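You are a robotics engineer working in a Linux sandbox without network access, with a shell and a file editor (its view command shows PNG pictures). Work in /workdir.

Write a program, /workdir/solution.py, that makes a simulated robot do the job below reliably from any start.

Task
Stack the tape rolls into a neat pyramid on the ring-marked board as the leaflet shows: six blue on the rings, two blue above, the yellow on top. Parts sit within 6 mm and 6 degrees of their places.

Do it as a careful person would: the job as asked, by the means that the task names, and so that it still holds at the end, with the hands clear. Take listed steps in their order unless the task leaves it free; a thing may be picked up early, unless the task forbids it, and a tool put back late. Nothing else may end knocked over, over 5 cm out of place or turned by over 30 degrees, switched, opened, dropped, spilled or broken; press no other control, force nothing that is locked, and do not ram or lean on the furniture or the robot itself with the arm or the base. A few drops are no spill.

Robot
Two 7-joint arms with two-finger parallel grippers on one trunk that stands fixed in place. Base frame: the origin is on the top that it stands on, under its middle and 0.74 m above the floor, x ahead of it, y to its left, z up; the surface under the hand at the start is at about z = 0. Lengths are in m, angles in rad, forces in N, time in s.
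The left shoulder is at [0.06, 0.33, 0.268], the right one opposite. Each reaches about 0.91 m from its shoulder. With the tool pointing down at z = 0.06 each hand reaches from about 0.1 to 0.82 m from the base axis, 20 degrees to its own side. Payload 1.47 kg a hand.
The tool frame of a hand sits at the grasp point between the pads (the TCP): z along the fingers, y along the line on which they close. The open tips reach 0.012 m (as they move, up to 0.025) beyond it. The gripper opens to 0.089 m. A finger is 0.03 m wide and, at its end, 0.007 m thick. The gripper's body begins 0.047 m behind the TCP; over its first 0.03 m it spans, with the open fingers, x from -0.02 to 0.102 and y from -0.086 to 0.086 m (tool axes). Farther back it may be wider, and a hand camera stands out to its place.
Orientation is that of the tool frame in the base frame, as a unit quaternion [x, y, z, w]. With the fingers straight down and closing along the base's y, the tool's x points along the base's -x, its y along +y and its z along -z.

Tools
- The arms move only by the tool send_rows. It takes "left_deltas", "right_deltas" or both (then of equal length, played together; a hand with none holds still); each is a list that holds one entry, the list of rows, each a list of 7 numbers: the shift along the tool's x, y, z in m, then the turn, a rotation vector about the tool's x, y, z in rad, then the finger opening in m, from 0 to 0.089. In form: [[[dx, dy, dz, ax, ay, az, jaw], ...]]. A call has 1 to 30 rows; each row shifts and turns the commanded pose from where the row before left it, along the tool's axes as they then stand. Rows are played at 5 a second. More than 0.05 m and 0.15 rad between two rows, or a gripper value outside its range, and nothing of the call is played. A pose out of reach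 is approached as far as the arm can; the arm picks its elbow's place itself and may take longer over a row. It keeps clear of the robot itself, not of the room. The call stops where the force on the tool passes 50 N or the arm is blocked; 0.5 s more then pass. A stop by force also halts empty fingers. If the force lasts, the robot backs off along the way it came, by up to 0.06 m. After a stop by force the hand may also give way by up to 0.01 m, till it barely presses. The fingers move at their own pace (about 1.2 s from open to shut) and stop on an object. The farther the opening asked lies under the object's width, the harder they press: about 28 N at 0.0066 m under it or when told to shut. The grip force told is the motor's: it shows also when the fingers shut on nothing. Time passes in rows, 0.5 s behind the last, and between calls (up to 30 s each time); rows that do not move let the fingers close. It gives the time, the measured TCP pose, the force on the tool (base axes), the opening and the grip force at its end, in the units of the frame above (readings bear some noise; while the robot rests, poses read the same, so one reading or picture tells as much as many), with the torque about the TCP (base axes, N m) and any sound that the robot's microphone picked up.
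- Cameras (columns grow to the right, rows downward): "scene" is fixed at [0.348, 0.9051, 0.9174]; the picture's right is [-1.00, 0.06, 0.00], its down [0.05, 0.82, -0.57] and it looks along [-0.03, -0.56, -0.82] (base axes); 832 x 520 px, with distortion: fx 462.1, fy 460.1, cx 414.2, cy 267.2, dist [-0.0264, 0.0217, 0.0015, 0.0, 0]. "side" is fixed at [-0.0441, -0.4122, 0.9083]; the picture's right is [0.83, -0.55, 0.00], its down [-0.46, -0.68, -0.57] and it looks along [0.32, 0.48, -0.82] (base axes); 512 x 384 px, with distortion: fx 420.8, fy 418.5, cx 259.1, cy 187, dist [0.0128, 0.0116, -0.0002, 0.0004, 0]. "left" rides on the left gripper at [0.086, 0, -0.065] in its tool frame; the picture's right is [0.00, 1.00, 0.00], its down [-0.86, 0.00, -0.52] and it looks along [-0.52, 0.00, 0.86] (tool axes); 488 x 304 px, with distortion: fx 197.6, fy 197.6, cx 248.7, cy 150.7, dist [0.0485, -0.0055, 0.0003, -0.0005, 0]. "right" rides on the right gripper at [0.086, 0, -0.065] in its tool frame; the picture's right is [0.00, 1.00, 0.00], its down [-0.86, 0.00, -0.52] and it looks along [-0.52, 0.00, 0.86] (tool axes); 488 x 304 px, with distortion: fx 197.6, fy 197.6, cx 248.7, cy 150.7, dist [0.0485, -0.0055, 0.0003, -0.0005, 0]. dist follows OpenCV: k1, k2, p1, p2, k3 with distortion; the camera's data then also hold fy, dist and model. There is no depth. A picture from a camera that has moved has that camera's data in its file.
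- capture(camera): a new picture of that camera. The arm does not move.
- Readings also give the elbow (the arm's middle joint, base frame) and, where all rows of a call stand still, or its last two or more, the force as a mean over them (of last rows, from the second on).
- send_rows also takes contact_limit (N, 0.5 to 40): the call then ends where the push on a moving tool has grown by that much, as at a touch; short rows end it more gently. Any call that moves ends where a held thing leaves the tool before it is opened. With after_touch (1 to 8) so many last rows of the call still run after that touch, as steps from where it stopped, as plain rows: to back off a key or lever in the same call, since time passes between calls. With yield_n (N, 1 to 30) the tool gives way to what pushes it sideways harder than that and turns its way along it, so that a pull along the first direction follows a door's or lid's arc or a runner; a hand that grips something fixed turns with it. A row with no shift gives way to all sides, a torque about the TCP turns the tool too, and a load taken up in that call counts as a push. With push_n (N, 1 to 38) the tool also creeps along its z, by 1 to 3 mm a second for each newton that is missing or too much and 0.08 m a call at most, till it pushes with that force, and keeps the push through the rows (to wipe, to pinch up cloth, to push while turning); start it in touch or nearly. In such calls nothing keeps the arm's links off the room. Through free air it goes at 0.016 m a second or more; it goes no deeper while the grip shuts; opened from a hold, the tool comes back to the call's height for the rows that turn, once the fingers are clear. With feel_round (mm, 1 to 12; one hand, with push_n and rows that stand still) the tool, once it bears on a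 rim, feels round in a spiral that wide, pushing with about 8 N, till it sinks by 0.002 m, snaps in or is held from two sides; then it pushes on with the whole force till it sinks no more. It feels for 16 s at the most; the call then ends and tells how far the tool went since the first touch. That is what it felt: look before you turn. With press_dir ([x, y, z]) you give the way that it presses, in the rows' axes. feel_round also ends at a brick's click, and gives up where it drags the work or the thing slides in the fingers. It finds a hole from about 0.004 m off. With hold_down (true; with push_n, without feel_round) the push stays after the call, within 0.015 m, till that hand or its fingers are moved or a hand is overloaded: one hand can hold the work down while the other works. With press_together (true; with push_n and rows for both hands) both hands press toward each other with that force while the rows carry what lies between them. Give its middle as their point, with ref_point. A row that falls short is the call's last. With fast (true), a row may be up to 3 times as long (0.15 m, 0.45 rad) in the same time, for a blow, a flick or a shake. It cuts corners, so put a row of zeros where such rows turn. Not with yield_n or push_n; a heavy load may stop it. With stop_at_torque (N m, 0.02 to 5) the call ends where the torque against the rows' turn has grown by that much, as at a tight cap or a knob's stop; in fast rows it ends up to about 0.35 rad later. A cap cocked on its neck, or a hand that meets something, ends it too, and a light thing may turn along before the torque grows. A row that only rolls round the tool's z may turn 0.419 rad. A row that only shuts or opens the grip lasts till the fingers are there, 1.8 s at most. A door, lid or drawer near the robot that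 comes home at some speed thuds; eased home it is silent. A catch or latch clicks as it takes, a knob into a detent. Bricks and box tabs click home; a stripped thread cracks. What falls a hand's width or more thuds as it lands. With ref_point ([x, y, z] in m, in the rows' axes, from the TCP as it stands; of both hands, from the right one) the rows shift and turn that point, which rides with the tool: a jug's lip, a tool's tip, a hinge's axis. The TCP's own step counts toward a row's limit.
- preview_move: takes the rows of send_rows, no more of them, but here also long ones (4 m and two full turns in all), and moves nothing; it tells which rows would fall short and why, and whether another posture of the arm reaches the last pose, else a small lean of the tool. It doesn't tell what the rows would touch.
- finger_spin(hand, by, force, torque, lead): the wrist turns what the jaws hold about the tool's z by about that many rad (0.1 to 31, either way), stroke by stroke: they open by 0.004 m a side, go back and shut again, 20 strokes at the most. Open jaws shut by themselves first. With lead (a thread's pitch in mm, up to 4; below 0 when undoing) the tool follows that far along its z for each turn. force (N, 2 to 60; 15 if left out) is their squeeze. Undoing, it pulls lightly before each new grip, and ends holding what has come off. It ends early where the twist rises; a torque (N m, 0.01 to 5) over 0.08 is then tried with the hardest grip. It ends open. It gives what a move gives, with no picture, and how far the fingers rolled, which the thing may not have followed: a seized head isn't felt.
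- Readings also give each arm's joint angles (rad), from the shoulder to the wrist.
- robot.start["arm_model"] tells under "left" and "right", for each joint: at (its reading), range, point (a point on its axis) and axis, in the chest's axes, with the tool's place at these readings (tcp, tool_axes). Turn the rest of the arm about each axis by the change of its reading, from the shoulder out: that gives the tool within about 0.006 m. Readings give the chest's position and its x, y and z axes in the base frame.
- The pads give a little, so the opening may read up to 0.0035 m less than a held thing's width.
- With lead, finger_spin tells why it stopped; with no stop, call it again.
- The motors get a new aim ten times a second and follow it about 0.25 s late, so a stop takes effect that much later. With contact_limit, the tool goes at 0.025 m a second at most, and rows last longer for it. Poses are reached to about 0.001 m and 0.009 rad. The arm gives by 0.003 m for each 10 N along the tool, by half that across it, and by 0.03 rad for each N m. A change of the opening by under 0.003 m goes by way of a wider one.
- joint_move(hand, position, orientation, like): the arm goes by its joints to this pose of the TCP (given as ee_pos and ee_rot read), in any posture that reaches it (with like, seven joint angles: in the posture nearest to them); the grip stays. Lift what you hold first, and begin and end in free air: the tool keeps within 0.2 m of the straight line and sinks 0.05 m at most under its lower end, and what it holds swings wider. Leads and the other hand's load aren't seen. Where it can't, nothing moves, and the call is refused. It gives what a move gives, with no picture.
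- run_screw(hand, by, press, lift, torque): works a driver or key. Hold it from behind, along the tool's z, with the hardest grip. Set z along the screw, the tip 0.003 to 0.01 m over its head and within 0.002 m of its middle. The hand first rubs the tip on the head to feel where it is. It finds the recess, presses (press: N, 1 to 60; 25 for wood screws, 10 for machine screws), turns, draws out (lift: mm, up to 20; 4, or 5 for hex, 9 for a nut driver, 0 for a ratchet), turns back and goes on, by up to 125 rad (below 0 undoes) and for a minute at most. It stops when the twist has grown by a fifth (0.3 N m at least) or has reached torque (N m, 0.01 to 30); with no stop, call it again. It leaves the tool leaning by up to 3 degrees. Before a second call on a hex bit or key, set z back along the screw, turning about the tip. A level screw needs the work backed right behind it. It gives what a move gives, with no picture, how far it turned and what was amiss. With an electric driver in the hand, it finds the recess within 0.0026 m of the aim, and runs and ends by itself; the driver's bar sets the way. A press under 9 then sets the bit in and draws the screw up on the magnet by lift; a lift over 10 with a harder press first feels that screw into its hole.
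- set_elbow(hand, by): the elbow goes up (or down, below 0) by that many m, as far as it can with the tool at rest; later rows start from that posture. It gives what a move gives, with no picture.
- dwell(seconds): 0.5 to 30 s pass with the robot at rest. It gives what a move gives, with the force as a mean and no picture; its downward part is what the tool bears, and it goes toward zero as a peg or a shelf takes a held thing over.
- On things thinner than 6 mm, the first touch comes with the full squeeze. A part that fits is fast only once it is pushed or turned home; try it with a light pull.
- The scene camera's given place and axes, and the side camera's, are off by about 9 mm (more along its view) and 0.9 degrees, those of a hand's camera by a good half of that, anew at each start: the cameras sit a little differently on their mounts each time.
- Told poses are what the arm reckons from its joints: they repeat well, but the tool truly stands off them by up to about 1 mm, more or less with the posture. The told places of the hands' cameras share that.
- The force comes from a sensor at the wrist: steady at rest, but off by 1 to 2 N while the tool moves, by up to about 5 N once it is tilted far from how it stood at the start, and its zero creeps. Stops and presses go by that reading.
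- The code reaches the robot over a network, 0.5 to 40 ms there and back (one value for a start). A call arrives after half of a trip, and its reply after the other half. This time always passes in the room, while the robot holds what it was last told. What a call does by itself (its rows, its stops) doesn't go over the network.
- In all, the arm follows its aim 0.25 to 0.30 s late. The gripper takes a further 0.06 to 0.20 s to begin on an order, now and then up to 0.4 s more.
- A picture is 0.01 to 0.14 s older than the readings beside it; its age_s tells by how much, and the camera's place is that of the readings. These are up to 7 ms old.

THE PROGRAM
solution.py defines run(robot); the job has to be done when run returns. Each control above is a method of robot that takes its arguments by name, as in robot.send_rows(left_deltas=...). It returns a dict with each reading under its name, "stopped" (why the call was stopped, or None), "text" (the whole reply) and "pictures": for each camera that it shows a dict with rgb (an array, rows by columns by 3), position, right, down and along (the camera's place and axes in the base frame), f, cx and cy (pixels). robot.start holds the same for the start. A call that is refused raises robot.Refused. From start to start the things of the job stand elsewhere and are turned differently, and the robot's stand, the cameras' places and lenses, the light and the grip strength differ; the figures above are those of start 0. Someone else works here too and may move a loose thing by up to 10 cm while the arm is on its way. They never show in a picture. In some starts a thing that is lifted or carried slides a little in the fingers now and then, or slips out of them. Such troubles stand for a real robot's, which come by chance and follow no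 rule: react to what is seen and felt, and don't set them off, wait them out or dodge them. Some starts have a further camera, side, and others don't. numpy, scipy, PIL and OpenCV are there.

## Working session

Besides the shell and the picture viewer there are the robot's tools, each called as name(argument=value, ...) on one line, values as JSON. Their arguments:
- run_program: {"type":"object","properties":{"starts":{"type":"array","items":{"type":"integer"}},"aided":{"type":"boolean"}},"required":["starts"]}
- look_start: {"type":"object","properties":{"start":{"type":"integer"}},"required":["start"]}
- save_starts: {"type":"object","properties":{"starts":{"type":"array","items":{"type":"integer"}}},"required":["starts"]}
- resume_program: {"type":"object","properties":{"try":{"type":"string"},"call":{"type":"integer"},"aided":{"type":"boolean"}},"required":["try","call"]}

Start 0 reads:
t: 0.0
left_ee_pos: [0.4446, 0.1286, 0.2705]
left_ee_rot: [-0.001, 1.0, 0.0, 0.0]
left_wrist_force: [0.0, 0.0, 0.0]
left_moment: [0.0, 0.0, 0.0]
left_opening: 0.0888
left_grip_force: 0.1
left_joint angles: [0.836, -0.15, -0.332, 2.072, -0.051, 1.211, -2.615]
left_elbow: [0.076, 0.338, 0.5651]
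right_ee_pos: [0.4314, -0.1678, 0.2791]
right_ee_rot: [0.0, 1.0, 0.0, 0.0]
right_wrist_force: [0.0, 0.0, 0.0]
right_moment: [0.0, 0.0, 0.0]
right_opening: 0.0888
right_grip_force: 0.1
right_joint angles: [1.442, -0.415, -0.883, 2.138, -0.33, 1.292, -2.445]
right_elbow: [0.0892, -0.422, 0.5499]
chest position: [0.0002, 0.0, 0.268]
chest axes: [[1.0, 0.0004, 0.0], [-0.0004, 1.0, 0.0], [0.0, 0.0, 1.0]]
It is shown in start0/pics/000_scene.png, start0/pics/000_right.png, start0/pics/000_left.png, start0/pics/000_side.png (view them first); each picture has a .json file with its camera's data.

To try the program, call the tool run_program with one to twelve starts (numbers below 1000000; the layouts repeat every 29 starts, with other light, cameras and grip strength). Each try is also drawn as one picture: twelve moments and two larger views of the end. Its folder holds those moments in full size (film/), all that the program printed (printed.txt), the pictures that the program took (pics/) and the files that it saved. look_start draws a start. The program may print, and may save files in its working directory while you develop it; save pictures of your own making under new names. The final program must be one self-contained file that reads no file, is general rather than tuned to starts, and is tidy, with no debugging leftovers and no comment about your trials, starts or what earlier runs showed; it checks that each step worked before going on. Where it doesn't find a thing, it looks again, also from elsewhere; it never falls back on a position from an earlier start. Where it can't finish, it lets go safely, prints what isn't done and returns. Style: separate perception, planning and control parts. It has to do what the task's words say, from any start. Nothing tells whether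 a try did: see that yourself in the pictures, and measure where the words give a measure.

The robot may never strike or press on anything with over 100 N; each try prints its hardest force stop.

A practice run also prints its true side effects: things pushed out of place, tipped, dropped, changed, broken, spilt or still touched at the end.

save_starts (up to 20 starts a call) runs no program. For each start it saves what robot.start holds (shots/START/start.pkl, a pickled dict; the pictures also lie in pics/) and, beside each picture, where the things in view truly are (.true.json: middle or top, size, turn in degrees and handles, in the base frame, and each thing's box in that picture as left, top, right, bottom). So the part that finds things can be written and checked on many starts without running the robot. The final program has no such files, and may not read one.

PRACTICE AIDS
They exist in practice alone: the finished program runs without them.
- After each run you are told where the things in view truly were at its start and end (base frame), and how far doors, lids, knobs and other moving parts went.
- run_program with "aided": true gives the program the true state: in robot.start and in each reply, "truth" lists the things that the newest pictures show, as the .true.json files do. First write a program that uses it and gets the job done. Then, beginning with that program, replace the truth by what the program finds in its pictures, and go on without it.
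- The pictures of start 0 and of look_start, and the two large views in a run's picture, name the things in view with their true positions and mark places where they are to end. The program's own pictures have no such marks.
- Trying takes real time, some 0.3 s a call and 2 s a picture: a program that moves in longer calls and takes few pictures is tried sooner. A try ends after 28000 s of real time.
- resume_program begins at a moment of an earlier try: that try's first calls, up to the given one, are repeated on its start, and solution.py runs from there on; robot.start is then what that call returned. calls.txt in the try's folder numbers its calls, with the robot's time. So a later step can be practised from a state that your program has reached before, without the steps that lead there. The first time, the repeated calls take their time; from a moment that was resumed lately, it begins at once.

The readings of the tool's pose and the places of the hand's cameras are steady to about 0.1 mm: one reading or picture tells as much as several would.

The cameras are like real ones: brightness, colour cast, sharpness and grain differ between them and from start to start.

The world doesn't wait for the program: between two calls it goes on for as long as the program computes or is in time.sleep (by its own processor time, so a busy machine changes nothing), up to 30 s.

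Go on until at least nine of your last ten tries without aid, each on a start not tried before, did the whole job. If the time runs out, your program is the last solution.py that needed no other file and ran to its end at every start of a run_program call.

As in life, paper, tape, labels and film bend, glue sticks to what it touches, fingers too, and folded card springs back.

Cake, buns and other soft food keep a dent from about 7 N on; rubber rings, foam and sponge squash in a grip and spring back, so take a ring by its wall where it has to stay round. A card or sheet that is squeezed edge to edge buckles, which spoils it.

```bash
cd /workdir; ls -laR . | head -50; cat start0/pics/*.json; nproc; free -g; python3 -c "import numpy, scipy, cv2, PIL; print(numpy.__version__, scipy.__version__, cv2.__version__, PIL.__version__)"; python3 --version
```

```text
.:
total 16
drwxr-xr-x  4 agent agent 4096 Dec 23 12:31 .
drwxr-xr-x 22 root  root  4096 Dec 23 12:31 ..
drwxr-xr-x  2 agent agent 4096 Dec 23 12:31 pics
drwxr-xr-x  3 agent agent 4096 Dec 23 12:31 start0

./pics:
total 8
drwxr-xr-x 2 agent agent 4096 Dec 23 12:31 .
drwxr-xr-x 4 agent agent 4096 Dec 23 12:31 ..

./start0:
total 12
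drwxr-xr-x 3 agent agent 4096 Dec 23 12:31 .
drwxr-xr-x 4 agent agent 4096 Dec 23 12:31 ..
drwxr-xr-x 2 agent agent 4096 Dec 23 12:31 pics

./start0/pics:
total 1308
drwxr-xr-x 2 agent agent   4096 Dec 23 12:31 .
drwxr-xr-x 3 agent agent   4096 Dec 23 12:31 ..
-rw-r--r-- 1 agent agent    273 Jan  1  1970 000_left.json
-rw-r--r-- 1 agent agent 230931 Jan  1  1970 000_left.png
-rw-r--r-- 1 agent agent    274 Jan  1  1970 000_right.json
-rw-r--r-- 1 agent agent 216605 Jan  1  1970 000_right.png
-rw-r--r-- 1 agent agent    272 Jan  1  1970 000_scene.json
-rw-r--r-- 1 agent agent 566273 Jan  1  1970 000_scene.png
-rw-r--r-- 1 agent agent    278 Jan  1  1970 000_side.json
-rw-r--r-- 1 agent agent 293264 Jan  1  1970 000_side.png
{"position": [0.3576, 0.1282, 0.3355], "right": [-0.002, 1.0, 0.0007], "down": [0.8558, 0.0014, 0.5174], "along": [0.5174, 0.0017, -0.8558], "f": 197.6, "cx": 248.7, "cy": 150.7, "fy": 197.6, "dist": [0.0485, -0.0055, 0.0003, -0.0005, 0], "model": "radial", "age_s": 0.094}{"position": [0.3444, -0.1683, 0.3442], "right": [-0.0011, 1.0, 0.001], "down": [0.8557, 0.0005, 0.5176], "along": [0.5176, 0.0014, -0.8557], "f": 197.6, "cx": 248.7, "cy": 150.7, "fy": 197.6, "dist": [0.0485, -0.0055, 0.0003, -0.0005, 0], "model": "radial", "age_s": 0.087}{"position": [0.348, 0.9051, 0.9174], "right": [-0.9981, 0.0615, 0.0], "down": [0.0507, 0.8231, -0.5656], "along": [-0.0348, -0.5646, -0.8247], "f": 462.1, "cx": 414.2, "cy": 267.2, "fy": 460.1, "dist": [-0.0264, 0.0217, 0.0015, 0.0, 0], "model": "radial", "age_s": 0.112}{"position": [-0.0441, -0.4122, 0.9083], "right": [0.8323, -0.5544, 0.0], "down": [-0.4552, -0.6834, -0.5708], "along": [0.3164, 0.4751, -0.8211], "f": 420.8, "cx": 259.1, "cy": 187.0, "fy": 418.5, "dist": [0.0128, 0.0116, -0.0002, 0.0004, 0], "model":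 "radial", "age_s": 0.101}2
               total        used        free      shared  buff/cache   available
Mem:               3           0           3           0           0           3
Swap:              0           0           0
2.3.5 1.16.1 4.12.0 12.3.0
Python 3.13.15
```

View /workdir/start0/pics/000_scene.png

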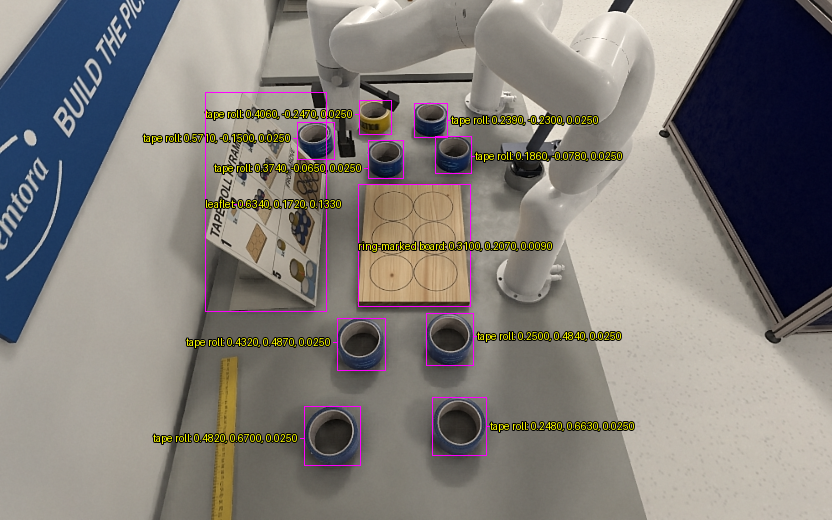

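View /workdir/start0/pics/000_right.png

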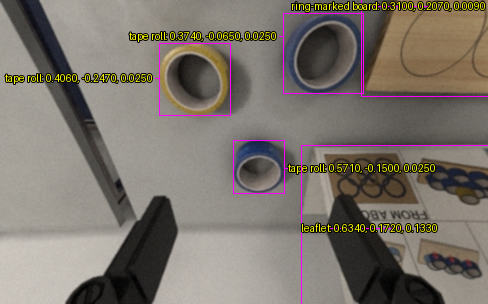

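View /workdir/start0/pics/000_left.png

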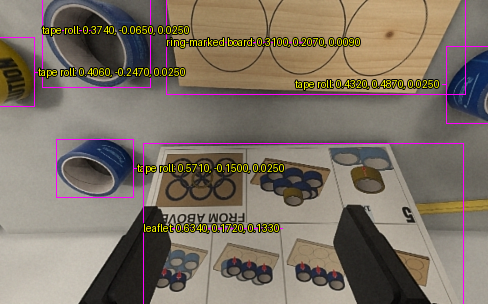

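View /workdir/start0/pics/000_side.png

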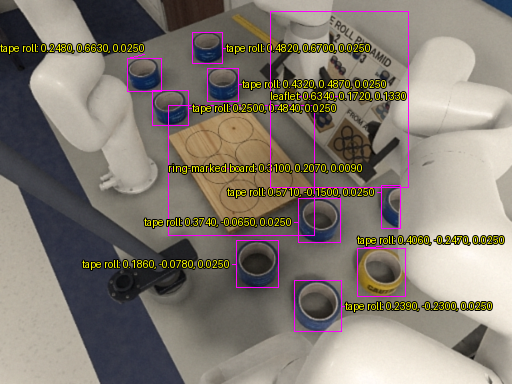

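save_starts(starts=[0,1,2,3,4,5,6,7,8,9,10,11,12,13,14,15,16,17,18,19])

```text
shots/0: start.pkl, pics/000_scene.true.json, pics/000_right.true.json, pics/000_left.true.json, pics/000_side.true.json
shots/1: start.pkl, pics/000_scene.true.json, pics/000_right.true.json, pics/000_left.true.json, pics/000_side.true.json
shots/2: start.pkl, pics/000_scene.true.json, pics/000_right.true.json, pics/000_left.true.json, pics/000_side.true.json
shots/3: start.pkl, pics/000_scene.true.json, pics/000_right.true.json, pics/000_left.true.json, pics/000_side.true.json
shots/4: start.pkl, pics/000_scene.true.json, pics/000_right.true.json, pics/000_left.true.json, pics/000_side.true.json
shots/5: start.pkl, pics/000_scene.true.json, pics/000_right.true.json, pics/000_left.true.json, pics/000_side.true.json
shots/6: start.pkl, pics/000_scene.true.json, pics/000_right.true.json, pics/000_left.true.json, pics/000_side.true.json
shots/7: start.pkl, pics/000_scene.true.json, pics/000_right.true.json, pics/000_left.true.json, pics/000_side.true.json
shots/8: start.pkl, pics/000_scene.true.json, pics/000_right.true.json, pics/000_left.true.json, pics/000_side.true.json
shots/9: start.pkl, pics/000_scene.true.json, pics/000_right.true.json, pics/000_left.true.json, pics/000_side.true.json
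shots/10: start.pkl, pics/000_scene.true.json, pics/000_right.true.json, pics/000_left.true.json, pics/000_side.true.json
shots/11: start.pkl, pics/000_scene.true.json, pics/000_right.true.json, pics/000_left.true.json, pics/000_side.true.json
shots/12: start.pkl, pics/000_scene.true.json, pics/000_right.true.json, pics/000_left.true.json, pics/000_side.true.json
shots/13: start.pkl, pics/000_scene.true.json, pics/000_right.true.json, pics/000_left.true.json, pics/000_side.true.json
shots/14: start.pkl, pics/000_scene.true.json, pics/000_right.true.json, pics/000_left.true.json, pics/000_side.true.json
shots/15: start.pkl, pics/000_scene.true.json, pics/000_right.true.json, pics/000_left.true.json, pics/000_side.true.json
shots/16: start.pkl, pics/000_scene.true.json, pics/000_right.true.json, pics/000_left.true.json, pics/000_side.true.json
shots/17: start.pkl, pics/000_scene.true.json, pics/000_right.true.json, pics/000_left.true.json, pics/000_side.true.json
shots/18: start.pkl, pics/000_scene.true.json, pics/000_right.true.json, pics/000_left.true.json, pics/000_side.true.json
shots/19: start.pkl, pics/000_scene.true.json, pics/000_right.true.json, pics/000_left.true.json, pics/000_side.true.json
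```

```bash
cd /workdir; ls shots/0 shots/0/pics; cat shots/0/pics/000_scene.true.json; python3 -c "
import pickle
s=pickle.load(open('shots/0/start.pkl','rb'))
for k,v in s.items():
    if k=='pictures':
        for c,p in v.items(): print(c,{a:(b if a!='rgb' else (b.shape,b.dtype)) for a,b in p.items()})
    else: print(k,repr(v))
"
```

```text
shots/0:
pics
start.pkl

shots/0/pics:
000_left.json
000_left.png
000_left.true.json
000_right.json
000_right.png
000_right.true.json
000_scene.json
000_scene.png
000_scene.true.json
000_side.json
000_side.png
000_side.true.json
{"time_s": 0.0, "things": [{"name": "ring-marked board", "centre": [0.31, 0.207, 0.009], "size": [0.36, 0.25, 0.018], "yaw": -93.0, "tilt": 0, "foot_top_z": [0.0, 0.018], "box": [358, 184, 470, 306]}, {"name": "tape roll", "centre": [0.25, 0.484, 0.025], "size": [0.096, 0.096, 0.05], "yaw": -107.0, "tilt": 0, "foot_top_z": [0.0, 0.05], "box": [426, 313, 473, 365]}, {"name": "tape roll", "centre": [0.186, -0.078, 0.025], "size": [0.096, 0.096, 0.05], "yaw": -128.0, "tilt": 0, "foot_top_z": [0.0, 0.05], "box": [435, 136, 471, 173]}, {"name": "tape roll", "centre": [0.248, 0.663, 0.025], "size": [0.096, 0.096, 0.05], "yaw": -26.0, "tilt": 0, "foot_top_z": [0.0, 0.05], "box": [432, 397, 486, 455]}, {"name": "tape roll", "centre": [0.239, -0.23, 0.025], "size": [0.096, 0.096, 0.05], "yaw": 107.0, "tilt": 0, "foot_top_z": [0.0, 0.05], "box": [414, 103, 447, 137]}, {"name": "tape roll", "centre": [0.432, 0.487, 0.025], "size": [0.096, 0.096, 0.05], "yaw": 82.0, "tilt": 0, "foot_top_z": [0.0, 0.05], "box": [337, 318, 385, 370]}, {"name": "tape roll", "centre": [0.374, -0.065, 0.025], "size": [0.096, 0.096, 0.05], "yaw": 155.0, "tilt": 0, "foot_top_z": [0.0, 0.05], "box": [368, 140, 403, 178]}, {"name": "tape roll",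 "centre": [0.482, 0.67, 0.025], "size": [0.096, 0.096, 0.05], "yaw": 43.0, "tilt": 0, "foot_top_z": [0.0, 0.05], "box": [304, 406, 360, 465]}, {"name": "tape roll", "centre": [0.571, -0.15, 0.025], "size": [0.096, 0.096, 0.05], "yaw": 109.0, "tilt": 0, "foot_top_z": [0.0, 0.05], "box": [297, 122, 334, 159]}, {"name": "tape roll", "centre": [0.406, -0.247, 0.025], "size": [0.096, 0.096, 0.05], "yaw": -120.0, "tilt": 0, "foot_top_z": [0.0, 0.05], "box": [359, 100, 391, 134]}, {"name": "leaflet", "centre": [0.634, 0.172, 0.133], "size": [0.42, 0.193, 0.265], "yaw": -90.0, "tilt": 0, "foot_top_z": [0.0, 0.265], "box": [205, 92, 326, 311]}]}stopped None
text 't: 0.0\nleft_ee_pos: [0.4446, 0.1286, 0.2705]\nleft_ee_rot: [-0.001, 1.0, 0.0, 0.0]\nleft_wrist_force: [0.0, 0.0, 0.0]\nleft_moment: [0.0, 0.0, 0.0]\nleft_opening: 0.0888\nleft_grip_force: 0.1\nleft_joint angles: [0.836, -0.15, -0.332, 2.072, -0.051, 1.211, -2.615]\nleft_elbow: [0.076, 0.338, 0.5651]\nright_ee_pos: [0.4314, -0.1678, 0.2791]\nright_ee_rot: [0.0, 1.0, 0.0, 0.0]\nright_wrist_force: [0.0, 0.0, 0.0]\nright_moment: [0.0, 0.0, 0.0]\nright_opening: 0.0888\nright_grip_force: 0.1\nright_joint angles: [1.442, -0.415, -0.883, 2.138, -0.33, 1.292, -2.445]\nright_elbow: [0.0892, -0.422, 0.5499]\nchest position: [0.0002, 0.0, 0.268]\nchest axes: [[1.0, 0.0004, 0.0], [-0.0004, 1.0, 0.0], [0.0, 0.0, 1.0]]'
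t 0.0
left_ee_pos [0.4446, 0.1286, 0.2705]
left_ee_rot [-0.001, 1.0, 0.0, 0.0]
left_wrist_force [0.0, 0.0, 0.0]
left_moment [0.0, 0.0, 0.0]
left_opening 0.0888
left_grip_force 0.1
left_joint angles [0.836, -0.15, -0.332, 2.072, -0.051, 1.211, -2.615]
left_elbow [0.076, 0.338, 0.5651]
right_ee_pos [0.4314, -0.1678, 0.2791]
right_ee_rot [0.0, 1.0, 0.0, 0.0]
right_wrist_force [0.0, 0.0, 0.0]
right_moment [0.0, 0.0, 0.0]
right_opening 0.0888
right_grip_force 0.1
right_joint angles [1.442, -0.415, -0.883, 2.138, -0.33, 1.292, -2.445]
right_elbow [0.0892, -0.422, 0.5499]
chest position [0.0002, 0.0, 0.268]
chest axes [[1.0, 0.0004, 0.0], [-0.0004, 1.0, 0.0], [0.0, 0.0, 1.0]]
scene {'position': array([0.348 , 0.9051, 0.9174]), 'right': array([-0.9981,  0.0615,  0.    ]), 'down': array([ 0.0507,  0.8231, -0.5656]), 'along': array([-0.0348, -0.5646, -0.8247]), 'f': 462.1, 'cx': 414.2, 'cy': 267.2, 'fy': 460.1, 'dist': array([-0.0264,  0.0217,  0.0015,  0.    ,  0.    ]), 'model': 'radial', 'age_s': 0.112, 'rgb': ((520, 832, 3), dtype('uint8'))}
right {'position': array([ 0.3444, -0.1683,  0.3442]), 'right': array([-0.0011,  1.    ,  0.001 ]), 'down': array([8.557e-01, 5.000e-04, 5.176e-01]), 'along': array([ 0.5176,  0.0014, -0.8557]), 'f': 197.6, 'cx': 248.7, 'cy': 150.7, 'fy': 197.6, 'dist': array([ 0.0485, -0.0055,  0.0003, -0.0005,  0.    ]), 'model': 'radial', 'age_s': 0.087, 'rgb': ((304, 488, 3), dtype('uint8'))}
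left {'position': array([0.3576, 0.1282, 0.3355]), 'right': array([-2.e-03,  1.e+00,  7.e-04]), 'down': array([0.8558, 0.0014, 0.5174]), 'along': array([ 0.5174,  0.0017, -0.8558]), 'f': 197.6, 'cx': 248.7, 'cy': 150.7, 'fy': 197.6, 'dist': array([ 0.0485, -0.0055,  0.0003, -0.0005,  0.    ]), 'model': 'radial', 'age_s': 0.094, 'rgb': ((304, 488, 3), dtype('uint8'))}
side {'position': array([-0.0441, -0.4122,  0.9083]), 'right': array([ 0.8323, -0.5544,  0.    ]), 'down': array([-0.4552, -0.6834, -0.5708]), 'along': array([ 0.3164,  0.4751, -0.8211]), 'f': 420.8, 'cx': 259.1, 'cy': 187.0, 'fy': 418.5, 'dist': array([ 0.0128,  0.0116, -0.0002,  0.0004,  0.    ]), 'model': 'radial', 'age_s': 0.101, 'rgb': ((384, 512, 3), dtype('uint8'))}
arm_model {'left': {'at': [0.83514, -0.1508, -0.33144, 2.0724, -0.05131, 1.21213, -2.61538], 'range': [[-3.05433, 3.05433], [-2.02458, 2.05949], [-3.05433, 3.05433], [-0.05236, 3.15905], [-3.05433, 3.05433], [-1.65806, 3.10669], [-3.05433, 3.05433]], 'point': [[0.06, 0.33, 0.0], [0.06, 0.33, 0.0], [0.0305, 0.3626, 0.2897], [0.0761, 0.3377, 0.2972], [0.379, 0.1667, 0.2494], [0.379, 0.1667, 0.2494], [0.4448, 0.1285, 0.1525]], 'axis': [[0.0, 0.0, -1.0], [0.7414, 0.6711, 0.0], [0.1008, -0.1114, -0.9887], [0.4851, 0.8731, -0.0489], [-0.8101, 0.4697, 0.3509], [0.5014, 0.8652, -0.0009], [0.0003, 0.0008, 1.0]], 'slides': [False, False, False, False, False, False, False], 'tcp': [0.4447, 0.1284, 0.0027], 'tool_axes': [[-1.0, -0.0011, 0.0003], [-0.0011, 1.0, -0.0008], [-0.0003, -0.0008, -1.0]]}, 'right': {'at': [1.44199, -0.41469, -0.88244, 2.13733, -0.32969, 1.29207, -2.44451], 'range': [[-3.05433, 3.05433], [-2.02458, 2.05949], [-3.05433, 3.05433], [-0.05236, 3.15905], [-3.05433, 3.05433], [-1.65806, 3.10669], [-3.05433, 3.05433]], 'point': [[0.06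, -0.33, 0.0], [0.06, -0.33, 0.0], [0.0448, -0.4471, 0.2682], [0.089, -0.422, 0.2816], [0.373, -0.2168, 0.2578], [0.373, -0.2168, 0.2578], [0.4312, -0.168, 0.1608]], 'axis': [[0.0, 0.0, 1.0], [-0.9917, 0.1284, 0.0], [-0.0517, -0.3995, 0.9153], [-0.5393, 0.7826, 0.3111], [0.7369, 0.6173, -0.2754], [-0.6422, 0.7666, -0.0001], [-0.0001, -0.0002, -1.0]], 'slides': [False, False, False, False, False, False, False], 'tcp': [0.4312, -0.1681, 0.011], 'tool_axes': [[-1.0, -0.0002, 0.0001], [-0.0002, 1.0, -0.0002], [-0.0001, -0.0002, -1.0]]}}
```

save_starts(starts=[20,21,22,23,24,25,26,27,28,29,30,31,32,33,34,35,36,37,38,39])

```text
shots/20: start.pkl, pics/000_scene.true.json, pics/000_right.true.json, pics/000_left.true.json, pics/000_side.true.json
shots/21: start.pkl, pics/000_scene.true.json, pics/000_right.true.json, pics/000_left.true.json, pics/000_side.true.json
shots/22: start.pkl, pics/000_scene.true.json, pics/000_right.true.json, pics/000_left.true.json, pics/000_side.true.json
shots/23: start.pkl, pics/000_scene.true.json, pics/000_right.true.json, pics/000_left.true.json, pics/000_side.true.json
shots/24: start.pkl, pics/000_scene.true.json, pics/000_right.true.json, pics/000_left.true.json, pics/000_side.true.json
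shots/25: start.pkl, pics/000_scene.true.json, pics/000_right.true.json, pics/000_left.true.json, pics/000_side.true.json
shots/26: start.pkl, pics/000_scene.true.json, pics/000_right.true.json, pics/000_left.true.json, pics/000_side.true.json
shots/27: start.pkl, pics/000_scene.true.json, pics/000_right.true.json, pics/000_left.true.json, pics/000_side.true.json
shots/28: start.pkl, pics/000_scene.true.json, pics/000_right.true.json, pics/000_left.true.json, pics/000_side.true.json
shots/29: start.pkl, pics/000_scene.true.json, pics/000_right.true.json, pics/000_left.true.json, pics/000_side.true.json
shots/30: start.pkl, pics/000_scene.true.json, pics/000_right.true.json, pics/000_left.true.json, pics/000_side.true.json
shots/31: start.pkl, pics/000_scene.true.json, pics/000_right.true.json, pics/000_left.true.json, pics/000_side.true.json
shots/32: start.pkl, pics/000_scene.true.json, pics/000_right.true.json, pics/000_left.true.json, pics/000_side.true.json
shots/33: start.pkl, pics/000_scene.true.json, pics/000_right.true.json, pics/000_left.true.json, pics/000_side.true.json
shots/34: start.pkl, pics/000_scene.true.json, pics/000_right.true.json, pics/000_left.true.json, pics/000_side.true.json
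shots/35: start.pkl, pics/000_scene.true.json, pics/000_right.true.json, pics/000_left.true.json, pics/000_side.true.json
shots/36: start.pkl, pics/000_scene.true.json, pics/000_right.true.json, pics/000_left.true.json, pics/000_side.true.json
shots/37: start.pkl, pics/000_scene.true.json, pics/000_right.true.json, pics/000_left.true.json, pics/000_side.true.json
shots/38: start.pkl, pics/000_scene.true.json, pics/000_right.true.json, pics/000_left.true.json, pics/000_side.true.json
shots/39: start.pkl, pics/000_scene.true.json, pics/000_right.true.json, pics/000_left.true.json, pics/000_side.true.json
```

```bash
cd /workdir; python3 -c "
import pickle,json,glob
for i in range(40):
    s=pickle.load(open(f'shots/{i}/start.pkl','rb'))
    th={}
    for f in glob.glob(f'shots/{i}/pics/*.true.json'):
        for t in json.load(open(f))['things']:
            th[(t['name'],tuple(t['centre']))]=t
    print(i,list(s['pictures']),s['left_ee_pos'],s['right_ee_pos'],s['chest position'],s['pictures']['scene']['position'])
    for k,t in th.items():
        if t['name']!='tape roll': print('   ',t['name'],t['centre'],t['size'],t['yaw'])
    r=[t for t in th.values() if t['name']=='tape roll']
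    print('    ',len(r),set(tuple(t['size']) for t in r),set(t['tilt'] for t in r),[t['centre'][:2] for t in r])
"
```

```text
0 ['scene', 'right', 'left', 'side'] [0.4446, 0.1286, 0.2705] [0.4314, -0.1678, 0.2791] [0.0002, 0.0, 0.268] [0.348  0.9051 0.9174]
    ring-marked board [0.31, 0.207, 0.009] [0.36, 0.25, 0.018] -93.0
    leaflet [0.634, 0.172, 0.133] [0.42, 0.193, 0.265] -90.0
     9 {(0.096, 0.096, 0.05)} {0} [[0.25, 0.484], [0.186, -0.078], [0.248, 0.663], [0.239, -0.23], [0.432, 0.487], [0.374, -0.065], [0.482, 0.67], [0.571, -0.15], [0.406, -0.247]]
1 ['scene', 'right', 'left', 'side'] [0.4146, 0.2057, 0.2954] [0.3766, -0.1063, 0.3104] [0.0001, 0.0, 0.2681] [0.3566 1.1022 0.674 ]
    ring-marked board [0.314, 0.246, 0.009] [0.36, 0.25, 0.018] -90.0
    leaflet [0.576, 0.295, 0.133] [0.42, 0.193, 0.265] -85.0
     9 {(0.096, 0.096, 0.05)} {0} [[0.09, 0.463], [0.176, -0.033], [0.086, 0.614], [0.235, -0.192], [0.274, 0.534], [0.433, -0.023], [0.269, 0.677], [0.568, -0.055], [0.424, -0.23]]
2 ['scene', 'right', 'left', 'side'] [0.4208, 0.1945, 0.2978] [0.3493, -0.1771, 0.3332] [-0.0001, 0.0002, 0.2678] [0.2082 0.9848 0.8454]
    ring-marked board [0.38, 0.212, 0.009] [0.36, 0.25, 0.018] -87.0
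    leaflet [0.667, 0.23, 0.133] [0.42, 0.193, 0.265] -90.0
     9 {(0.096, 0.096, 0.05)} {0} [[0.334, 0.473], [0.166, -0.023], [0.062, 0.514], [0.224, -0.175], [0.472, 0.513], [0.373, -0.081], [0.395, 0.7], [0.642, -0.106], [0.411, -0.257]]
3 ['scene', 'right', 'left', 'side'] [0.4407, 0.1414, 0.2956] [0.5178, -0.3283, 0.2386] [0.0002, -0.0001, 0.268] [-0.1665 -0.3178  0.9644]
    ring-marked board [0.345, 0.204, 0.009] [0.36, 0.25, 0.018] -98.0
    leaflet [0.661, 0.172, 0.133] [0.42, 0.193, 0.265] -90.0
     9 {(0.096, 0.096, 0.05)} {0} [[0.214, 0.484], [0.194, -0.091], [0.278, 0.689], [0.195, -0.269], [0.372, 0.499], [0.346, -0.089], [0.469, 0.652], [0.563, -0.217], [0.392, -0.266]]
4 ['scene', 'right', 'left', 'side'] [0.4875, 0.2569, 0.2409] [0.4329, -0.1634, 0.2788] [0.0001, 0.0001, 0.268] [-0.162  -0.3064  0.8934]
    ring-marked board [0.355, 0.25, 0.009] [0.36, 0.25, 0.018] -90.0
    leaflet [0.655, 0.237, 0.133] [0.42, 0.193, 0.265] -87.0
     9 {(0.096, 0.096, 0.05)} {0} [[0.193, 0.512], [0.166, -0.014], [0.252, 0.669], [0.263, -0.16], [0.464, 0.511], [0.394, -0.011], [0.516, 0.744], [0.68, -0.074], [0.411, -0.176]]
5 ['scene', 'right', 'left', 'side'] [0.4469, 0.1199, 0.2432] [0.5491, -0.27, 0.243] [0.0001, 0.0, 0.2679] [0.083  1.3414 0.9806]
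    ring-marked board [0.349, 0.21, 0.009] [0.36, 0.25, 0.018] -87.0
    leaflet [0.632, 0.257, 0.133] [0.42, 0.193, 0.265] -82.0
     9 {(0.096, 0.096, 0.05)} {0} [[0.266, 0.476], [0.249, -0.102], [0.228, 0.664], [0.215, -0.281], [0.431, 0.491], [0.418, -0.103], [0.387, 0.695], [0.559, -0.107], [0.347, -0.28]]
6 ['scene', 'right', 'left', 'side'] [0.4157, 0.2037, 0.2913] [0.3805, -0.0925, 0.3324] [0.0, 0.0001, 0.268] [0.0503 1.0305 0.7309]
    ring-marked board [0.289, 0.263, 0.009] [0.36, 0.25, 0.018] -89.0
    leaflet [0.595, 0.311, 0.133] [0.42, 0.193, 0.265] -88.0
     9 {(0.096, 0.096, 0.05)} {0} [[0.104, 0.56], [0.247, -0.057], [0.21, 0.688], [0.289, -0.257], [0.328, 0.533], [0.406, -0.021], [0.426, 0.707], [0.552, 0.007], [0.559, -0.16]]
7 ['scene', 'right', 'left', 'side'] [0.4412, 0.1401, 0.2825] [0.4168, -0.2014, 0.2727] [0.0, -0.0001, 0.2679] [-0.1443 -0.4608  0.8818]
    ring-marked board [0.355, 0.2, 0.009] [0.36, 0.25, 0.018] -90.0
    leaflet [0.652, 0.201, 0.133] [0.42, 0.193, 0.265] -88.0
     9 {(0.096, 0.096, 0.05)} {0} [[0.276, 0.527], [0.326, -0.087], [0.272, 0.681], [0.087, -0.199], [0.45, 0.459], [0.463, -0.096], [0.46, 0.639], [0.626, -0.15], [0.338, -0.317]]
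8 ['scene', 'right', 'left', 'side'] [0.3839, 0.2577, 0.312] [0.4526, -0.095, 0.2695] [-0.0, 0.0, 0.2681] [0.4646 1.0194 0.7227]
    ring-marked board [0.355, 0.25, 0.009] [0.36, 0.25, 0.018] -90.0
    leaflet [0.647, 0.299, 0.133] [0.42, 0.193, 0.265] -89.0
     9 {(0.096, 0.096, 0.05)} {0} [[0.103, 0.499], [0.236, -0.01], [0.168, 0.651], [0.1, -0.128], [0.441, 0.514], [0.378, -0.027], [0.456, 0.675], [0.562, -0.042], [0.278, -0.21]]
9 ['scene', 'right', 'left', 'side'] [0.5209, 0.0357, 0.2914] [0.2729, -0.6696, 0.2918] [0.0002, 0.0, 0.268] [ 0.5306 -0.8894  0.8571]
    ring-marked board [0.325, 0.102, 0.009] [0.36, 0.25, 0.018] -177.0
    leaflet [0.649, 0.18, 0.133] [0.42, 0.193, 0.265] -90.0
    clamp disc [0.37, -0.84, 0.007] [0.066, 0.066, 0.013] -90.0
    filter wheel [0.37, -0.975, 0.009] [0.128, 0.128, 0.018] -65.0
     9 {(0.096, 0.096, 0.05)} {0} [[0.256, 0.389], [0.248, -0.107], [0.186, 0.551], [0.219, -0.306], [0.452, 0.324], [0.549, -0.264], [0.523, 0.511], [0.573, -0.124], [0.405, -0.222]]
10 ['scene', 'right', 'left', 'side'] [0.447, 0.2957, 0.3419] [0.3619, -0.1496, 0.3266] [0.0001, -0.0001, 0.2681] [-0.227  -0.3301  0.9348]
    ring-marked board [0.323, 0.267, 0.009] [0.36, 0.25, 0.018] -90.0
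    leaflet [0.589, 0.304, 0.133] [0.42, 0.193, 0.265] -92.0
     9 {(0.096, 0.096, 0.05)} {0} [[0.082, 0.54], [0.225, -0.036], [0.197, 0.785], [0.088, -0.175], [0.35, 0.527], [0.423, -0.03], [0.372, 0.72], [0.587, -0.101], [0.437, -0.218]]
11 ['scene', 'right', 'left', 'side'] [0.4192, 0.1967, 0.3042] [0.3824, -0.0821, 0.2988] [0.0, -0.0, 0.268] [0.5174 0.9068 0.9503]
    ring-marked board [0.355, 0.25, 0.009] [0.36, 0.25, 0.018] -90.0
    leaflet [0.661, 0.275, 0.133] [0.42, 0.193, 0.265] -88.0
     9 {(0.096, 0.096, 0.05)} {0} [[0.223, 0.54], [0.147, 0.019], [0.218, 0.735], [0.262, -0.228], [0.368, 0.536], [0.349, -0.001], [0.521, 0.604], [0.555, -0.023], [0.507, -0.189]]
12 ['scene', 'right', 'left', 'side'] [0.3951, 0.2417, 0.3109] [0.4468, -0.123, 0.2422] [-0.0001, -0.0, 0.268] [-0.0756  0.9947  0.7841]
    ring-marked board [0.329, 0.248, 0.009] [0.36, 0.25, 0.018] -90.0
    leaflet [0.62, 0.291, 0.133] [0.42, 0.193, 0.265] -83.0
     9 {(0.096, 0.096, 0.05)} {0} [[0.194, 0.518], [0.242, -0.023], [0.279, 0.696], [0.178, -0.214], [0.416, 0.54], [0.426, -0.039], [0.565, 0.614], [0.641, -0.03], [0.391, -0.249]]
13 ['scene', 'right', 'left', 'side'] [0.3939, 0.2442, 0.3016] [0.456, -0.0793, 0.2606] [0.0, 0.0001, 0.2679] [0.3249 1.0185 0.9208]
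    ring-marked board [0.304, 0.251, 0.009] [0.36, 0.25, 0.018] -91.0
    leaflet [0.581, 0.3, 0.133] [0.42, 0.193, 0.265] -92.0
     9 {(0.096, 0.096, 0.05)} {0} [[0.091, 0.487], [0.221, -0.022], [0.203, 0.723], [0.244, -0.195], [0.365, 0.539], [0.372, -0.019], [0.373, 0.735], [0.544, -0.009], [0.495, -0.203]]
14 ['scene', 'right', 'left', 'side'] [0.4304, 0.1696, 0.2478] [0.4066, -0.2213, 0.3322] [0.0, 0.0, 0.268] [-0.0844 -0.3498  0.9794]
    ring-marked board [0.335, 0.193, 0.009] [0.36, 0.25, 0.018] -7.0
    leaflet [0.648, 0.223, 0.133] [0.42, 0.193, 0.265] -89.0
     9 {(0.096, 0.096, 0.05)} {0} [[0.196, 0.478], [0.268, -0.072], [0.294, 0.628], [0.195, -0.286], [0.405, 0.443], [0.426, -0.045], [0.562, 0.635], [0.609, -0.132], [0.435, -0.238]]
15 ['scene', 'right', 'left', 'side'] [0.455, -0.0819, 0.2859] [0.0685, -0.7308, 0.2609] [0.0001, 0.0001, 0.2679] [ 0.21   -0.9052  0.9276]
    ring-marked board [0.278, -0.108, 0.009] [0.36, 0.25, 0.018] 166.0
    leaflet [0.623, -0.037, 0.133] [0.42, 0.193, 0.265] -92.0
     9 {(0.096, 0.096, 0.05)} {0} [[0.15, 0.147], [0.218, -0.353], [0.307, 0.344], [0.164, -0.508], [0.424, 0.139], [0.404, -0.361], [0.456, 0.312], [0.632, -0.367], [0.308, -0.519]]
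16 ['scene', 'right', 'left', 'side'] [0.3645, 0.1421, 0.3396] [0.4283, -0.1745, 0.2725] [0.0001, 0.0001, 0.2681] [0.1201 0.9535 0.8541]
    ring-marked board [0.342, 0.242, 0.009] [0.36, 0.25, 0.018] -180.0
    leaflet [0.65, 0.26, 0.133] [0.42, 0.193, 0.265] -89.0
     9 {(0.096, 0.096, 0.05)} {0} [[0.284, 0.471], [0.264, -0.08], [0.24, 0.674], [0.266, -0.241], [0.447, 0.471], [0.403, -0.013], [0.512, 0.629], [0.696, -0.066], [0.554, -0.135]]
17 ['scene', 'right', 'left', 'side'] [0.4583, -0.0666, 0.2203] [0.4368, -0.4688, 0.3018] [-0.0001, -0.0, 0.2682] [-0.9093 -1.4861  1.4472]
    ring-marked board [0.347, 0.012, 0.009] [0.36, 0.25, 0.018] -91.0
    leaflet [0.617, 0.025, 0.133] [0.42, 0.193, 0.265] -98.0
     9 {(0.096, 0.096, 0.05)} {0} [[0.105, 0.155], [0.259, -0.287], [0.222, 0.457], [0.159, -0.45], [0.413, 0.274], [0.433, -0.299], [0.411, 0.445], [0.613, -0.287], [0.505, -0.463]]
18 ['scene', 'right', 'left', 'side'] [0.4594, 0.0541, 0.2467] [0.4601, -0.446, 0.2797] [0.0, -0.0001, 0.268] [0.0436 0.8765 0.7281]
    ring-marked board [0.319, 0.119, 0.009] [0.36, 0.25, 0.018] 167.0
    leaflet [0.65, 0.136, 0.133] [0.42, 0.193, 0.265] -87.0
     9 {(0.096, 0.096, 0.05)} {0} [[0.277, 0.376], [0.198, -0.196], [0.132, 0.527], [0.278, -0.399], [0.439, 0.37], [0.357, -0.15], [0.426, 0.54], [0.537, -0.18], [0.428, -0.314]]
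19 ['scene', 'right', 'left', 'side'] [0.4525, 0.0988, 0.2733] [0.3705, -0.2776, 0.323] [0.0001, 0.0001, 0.2679] [0.5275 0.9455 0.7785]
    ring-marked board [0.337, 0.15, 0.009] [0.36, 0.25, 0.018] -90.0
    leaflet [0.645, 0.174, 0.133] [0.42, 0.193, 0.265] -88.0
     9 {(0.096, 0.096, 0.05)} {0} [[0.183, 0.405], [0.232, -0.121], [0.157, 0.577], [0.234, -0.333], [0.322, 0.448], [0.381, -0.13], [0.539, 0.603], [0.568, -0.133], [0.388, -0.31]]
20 ['scene', 'right', 'left', 'side'] [0.4304, 0.1709, 0.2485] [0.3609, -0.1525, 0.3361] [0.0, -0.0001, 0.268] [0.1154 0.9413 0.8255]
    ring-marked board [0.321, 0.168, 0.009] [0.36, 0.25, 0.018] -179.0
    leaflet [0.646, 0.227, 0.133] [0.42, 0.193, 0.265] -92.0
     9 {(0.096, 0.096, 0.05)} {0} [[0.192, 0.416], [0.249, -0.062], [0.203, 0.571], [0.227, -0.248], [0.356, 0.444], [0.399, -0.047], [0.396, 0.648], [0.584, -0.071], [0.432, -0.203]]
21 ['scene', 'right', 'left', 'side'] [0.358, 0.1581, 0.3298] [0.3629, -0.1459, 0.3086] [0.0, -0.0, 0.268] [0.4357 1.0192 0.8384]
    ring-marked board [0.355, 0.2, 0.009] [0.36, 0.25, 0.018] -90.0
    leaflet [0.629, 0.24, 0.133] [0.42, 0.193, 0.265] -91.0
     9 {(0.096, 0.096, 0.05)} {0} [[0.236, 0.449], [0.265, -0.083], [0.235, 0.636], [0.283, -0.243], [0.44, 0.484], [0.419, -0.069], [0.423, 0.665], [0.594, -0.104], [0.555, -0.271]]
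22 ['scene', 'right', 'left', 'side'] [0.3618, 0.1497, 0.3384] [0.4118, -0.2105, 0.3159] [0.0001, 0.0001, 0.268] [-0.0558  0.922   0.7259]
    ring-marked board [0.331, 0.192, 0.009] [0.36, 0.25, 0.018] 179.0
    leaflet [0.652, 0.247, 0.133] [0.42, 0.193, 0.265] -92.0
     9 {(0.096, 0.096, 0.05)} {0} [[0.212, 0.405], [0.276, -0.035], [0.292, 0.652], [0.271, -0.224], [0.363, 0.434], [0.43, -0.016], [0.551, 0.557], [0.625, -0.066], [0.405, -0.226]]
23 ['scene', 'right', 'left', 'side'] [0.4323, 0.1647, 0.263] [0.4193, -0.1967, 0.2717] [-0.0001, -0.0001, 0.2681] [-0.0337  0.9497  0.6685]
    ring-marked board [0.401, 0.16, 0.009] [0.36, 0.25, 0.018] -89.0
    leaflet [0.664, 0.177, 0.133] [0.42, 0.193, 0.265] -89.0
     9 {(0.096, 0.096, 0.05)} {0} [[0.343, 0.419], [0.413, -0.131], [0.174, 0.489], [0.259, -0.204], [0.501, 0.465], [0.628, -0.233], [0.381, 0.623], [0.574, -0.102], [0.412, -0.331]]
24 ['scene', 'right', 'left', 'side'] [0.4204, 0.1936, 0.301] [0.42, -0.1949, 0.2999] [0.0, 0.0002, 0.2678] [-0.2339 -0.4299  0.7648]
    ring-marked board [0.329, 0.198, 0.009] [0.36, 0.25, 0.018] -12.0
    leaflet [0.658, 0.223, 0.133] [0.42, 0.193, 0.265] -88.0
     9 {(0.096, 0.096, 0.05)} {0} [[0.263, 0.522], [0.135, -0.071], [0.122, 0.592], [0.287, -0.205], [0.428, 0.45], [0.367, -0.053], [0.521, 0.612], [0.661, -0.101], [0.519, -0.201]]
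25 ['scene', 'right', 'left', 'side'] [0.337, 0.2007, 0.3442] [0.4431, -0.133, 0.2791] [-0.0001, 0.0001, 0.268] [0.3685 1.0262 0.8076]
    ring-marked board [0.329, 0.256, 0.009] [0.36, 0.25, 0.018] -11.0
    leaflet [0.656, 0.264, 0.133] [0.42, 0.193, 0.265] -89.0
     9 {(0.096, 0.096, 0.05)} {0} [[0.194, 0.504], [0.144, -0.039], [0.215, 0.659], [0.178, -0.237], [0.355, 0.494], [0.362, -0.015], [0.42, 0.622], [0.633, -0.087], [0.347, -0.194]]
26 ['scene', 'right', 'left', 'side'] [0.4261, 0.1807, 0.2889] [0.4448, -0.126, 0.2872] [-0.0, -0.0, 0.2682] [0.0939 1.0417 0.8447]
    ring-marked board [0.355, 0.25, 0.009] [0.36, 0.25, 0.018] -90.0
    leaflet [0.635, 0.294, 0.133] [0.42, 0.193, 0.265] -95.0
     9 {(0.096, 0.096, 0.05)} {0} [[0.244, 0.543], [0.262, -0.013], [0.102, 0.717], [0.244, -0.2], [0.429, 0.523], [0.424, -0.03], [0.341, 0.728], [0.611, -0.061], [0.452, -0.228]]
27 ['scene', 'right', 'left', 'side'] [0.4293, 0.1727, 0.2849] [0.4176, -0.1989, 0.2569] [-0.0001, -0.0002, 0.2678] [0.096  1.1049 0.6723]
    ring-marked board [0.355, 0.25, 0.009] [0.36, 0.25, 0.018] -90.0
    leaflet [0.644, 0.274, 0.133] [0.42, 0.193, 0.265] -90.0
     9 {(0.096, 0.096, 0.05)} {0} [[0.212, 0.504], [0.278, -0.072], [0.13, 0.644], [0.3, -0.261], [0.39, 0.577], [0.422, -0.042], [0.448, 0.726], [0.656, -0.051], [0.561, -0.193]]
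28 ['scene', 'right', 'left', 'side'] [0.4318, 0.166, 0.2482] [0.4292, -0.1723, 0.2627] [0.0002, -0.0, 0.2679] [0.1103 0.9194 0.8445]
    ring-marked board [0.322, 0.219, 0.009] [0.36, 0.25, 0.018] -90.0
    leaflet [0.622, 0.227, 0.133] [0.42, 0.193, 0.265] -99.0
     9 {(0.096, 0.096, 0.05)} {0} [[0.277, 0.481], [0.246, -0.05], [0.16, 0.621], [0.191, -0.244], [0.4, 0.505], [0.411, -0.06], [0.528, 0.632], [0.674, -0.124], [0.515, -0.225]]
29 ['scene', 'right', 'left', 'side'] [0.4416, 0.1384, 0.26] [0.352, -0.1719, 0.3335] [0.0, -0.0001, 0.2681] [-0.0664 -0.3197  0.9692]
    ring-marked board [0.31, 0.206, 0.009] [0.36, 0.25, 0.018] -93.0
    leaflet [0.634, 0.172, 0.133] [0.42, 0.193, 0.265] -90.0
     9 {(0.096, 0.096, 0.05)} {0} [[0.25, 0.484], [0.186, -0.078], [0.248, 0.663], [0.239, -0.23], [0.433, 0.486], [0.374, -0.065], [0.482, 0.67], [0.571, -0.15], [0.405, -0.248]]
30 ['scene', 'right', 'left', 'side'] [0.4184, 0.1974, 0.3193] [0.3776, -0.1041, 0.3464] [0.0, 0.0001, 0.268] [0.1177 1.0682 0.712 ]
    ring-marked board [0.314, 0.246, 0.009] [0.36, 0.25, 0.018] -90.0
    leaflet [0.576, 0.295, 0.133] [0.42, 0.193, 0.265] -85.0
     9 {(0.096, 0.096, 0.05)} {0} [[0.09, 0.463], [0.176, -0.033], [0.086, 0.614], [0.235, -0.192], [0.274, 0.534], [0.433, -0.023], [0.269, 0.677], [0.568, -0.055], [0.424, -0.23]]
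31 ['scene', 'right', 'left', 'side'] [0.4363, 0.1542, 0.2639] [0.417, -0.2011, 0.2497] [0.0001, 0.0001, 0.268] [0.1036 1.0111 0.7892]
    ring-marked board [0.38, 0.212, 0.009] [0.36, 0.25, 0.018] -87.0
    leaflet [0.667, 0.23, 0.133] [0.42, 0.193, 0.265] -90.0
     9 {(0.096, 0.096, 0.05)} {0} [[0.334, 0.473], [0.166, -0.023], [0.062, 0.514], [0.224, -0.175], [0.471, 0.513], [0.373, -0.081], [0.395, 0.7], [0.642, -0.106], [0.412, -0.256]]
32 ['scene', 'right', 'left', 'side'] [0.3732, 0.117, 0.3335] [0.4291, -0.2392, 0.3434] [-0.0001, 0.0, 0.2679] [0.3445 1.2076 1.1639]
    ring-marked board [0.345, 0.204, 0.009] [0.36, 0.25, 0.018] -98.0
    leaflet [0.661, 0.172, 0.133] [0.42, 0.193, 0.265] -90.0
     9 {(0.096, 0.096, 0.05)} {0} [[0.214, 0.484], [0.194, -0.091], [0.278, 0.689], [0.195, -0.269], [0.372, 0.499], [0.346, -0.089], [0.469, 0.652], [0.563, -0.217], [0.392, -0.266]]
33 ['scene', 'right', 'left', 'side'] [0.3807, 0.2631, 0.288] [0.3643, -0.1447, 0.3153] [-0.0001, 0.0, 0.2679] [ 0.0906 -0.308   1.0126]
    ring-marked board [0.355, 0.25, 0.009] [0.36, 0.25, 0.018] -90.0
    leaflet [0.655, 0.237, 0.133] [0.42, 0.193, 0.265] -87.0
     9 {(0.096, 0.096, 0.05)} {0} [[0.193, 0.512], [0.166, -0.014], [0.252, 0.669], [0.263, -0.16], [0.464, 0.511], [0.394, -0.011], [0.516, 0.744], [0.68, -0.074], [0.411, -0.176]]
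34 ['scene', 'right', 'left', 'side'] [0.4854, 0.1206, 0.2707] [0.4357, -0.2752, 0.3263] [0.0001, 0.0, 0.268] [-0.1217 -0.3524  0.9786]
    ring-marked board [0.349, 0.21, 0.009] [0.36, 0.25, 0.018] -87.0
    leaflet [0.632, 0.257, 0.133] [0.42, 0.193, 0.265] -82.0
     9 {(0.096, 0.096, 0.05)} {0} [[0.266, 0.476], [0.249, -0.102], [0.228, 0.664], [0.215, -0.281], [0.431, 0.491], [0.418, -0.103], [0.387, 0.695], [0.559, -0.107], [0.347, -0.28]]
35 ['scene', 'right', 'left', 'side'] [0.4527, 0.2572, 0.3223] [0.3688, -0.1316, 0.3109] [0.0, -0.0, 0.2681] [0.1779 1.258  1.0538]
    ring-marked board [0.289, 0.263, 0.009] [0.36, 0.25, 0.018] -89.0
    leaflet [0.595, 0.311, 0.133] [0.42, 0.193, 0.265] -88.0
     9 {(0.096, 0.096, 0.05)} {0} [[0.104, 0.56], [0.247, -0.057], [0.21, 0.688], [0.289, -0.257], [0.328, 0.533], [0.406, -0.021], [0.426, 0.707], [0.552, 0.007], [0.559, -0.16]]
36 ['scene', 'right', 'left', 'side'] [0.4213, 0.1914, 0.3082] [0.3668, -0.1378, 0.3119] [0.0, 0.0, 0.268] [0.4531 0.9601 0.8255]
    ring-marked board [0.355, 0.2, 0.009] [0.36, 0.25, 0.018] -90.0
    leaflet [0.652, 0.201, 0.133] [0.42, 0.193, 0.265] -88.0
     9 {(0.096, 0.096, 0.05)} {0} [[0.276, 0.527], [0.326, -0.087], [0.272, 0.681], [0.087, -0.199], [0.45, 0.459], [0.463, -0.096], [0.46, 0.639], [0.626, -0.15], [0.338, -0.317]]
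37 ['scene', 'right', 'left', 'side'] [0.4072, 0.2194, 0.2786] [0.3759, -0.1098, 0.3251] [0.0001, 0.0, 0.2681] [0.2987 1.0954 0.648 ]
    ring-marked board [0.355, 0.25, 0.009] [0.36, 0.25, 0.018] -90.0
    leaflet [0.647, 0.299, 0.133] [0.42, 0.193, 0.265] -89.0
     9 {(0.096, 0.096, 0.05)} {0} [[0.103, 0.499], [0.236, -0.01], [0.168, 0.651], [0.1, -0.128], [0.441, 0.514], [0.378, -0.027], [0.456, 0.675], [0.562, -0.042], [0.278, -0.21]]
38 ['scene', 'right', 'left', 'side'] [0.4531, 0.0948, 0.2653] [0.4627, -0.3612, 0.2897] [-0.0, 0.0002, 0.2679] [ 0.0288 -0.6923  0.6925]
    ring-marked board [0.325, 0.102, 0.009] [0.36, 0.25, 0.018] -177.0
    leaflet [0.649, 0.18, 0.133] [0.42, 0.193, 0.265] -90.0
     9 {(0.096, 0.096, 0.05)} {0} [[0.256, 0.389], [0.248, -0.107], [0.186, 0.551], [0.219, -0.306], [0.452, 0.324], [0.549, -0.264], [0.523, 0.511], [0.573, -0.124], [0.405, -0.222]]
39 ['scene', 'right', 'left', 'side'] [0.5036, 0.334, 0.2687] [0.3833, -0.081, 0.3126] [-0.0, 0.0001, 0.2682] [-0.0591  1.0516  0.8699]
    ring-marked board [0.323, 0.267, 0.009] [0.36, 0.25, 0.018] -90.0
    leaflet [0.589, 0.303, 0.133] [0.42, 0.193, 0.265] -92.0
     9 {(0.096, 0.096, 0.05)} {0} [[0.083, 0.54], [0.225, -0.036], [0.197, 0.785], [0.088, -0.175], [0.35, 0.527], [0.423, -0.031], [0.372, 0.72], [0.587, -0.101], [0.437, -0.219]]
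```

```bash
cd /workdir; mkdir -p view; cat > mont.py <<'E'
import pickle,sys,cv2,numpy as np
def mont(ims,cols,w=None):
    h=max(i.shape[0] for i in ims); W=max(i.shape[1] for i in ims)
    rows=(len(ims)+cols-1)//cols
    out=np.zeros((rows*h,cols*W,3),np.uint8)
    for k,i in enumerate(ims):
        out[k//cols*h:k//cols*h+i.shape[0],k%cols*W:k%cols*W+i.shape[1]]=i
    return out
if __name__=='__main__':
    cam=sys.argv[1]; ids=[int(a) for a in sys.argv[3:]]
    ims=[]
    for i in ids:
        s=pickle.load(open(f'shots/{i}/start.pkl','rb'))
        im=s['pictures'][cam]['rgb'][:,:,::-1].copy()
        cv2.putText(im,str(i),(5,25),0,0.8,(0,0,255),2)
        ims.append(im)
    cv2.imwrite(sys.argv[2],mont(ims,2 if cam=='scene' else 3))
E
python3 mont.py scene view/a.png 1 2 3 4 5 6; python3 mont.py scene view/b.png 9 14 15 17 18 24;  python3 mont.py left view/c.png 1 2 3 4 5 6 9 14 15 17 18 24
```

```text
(no output)
```

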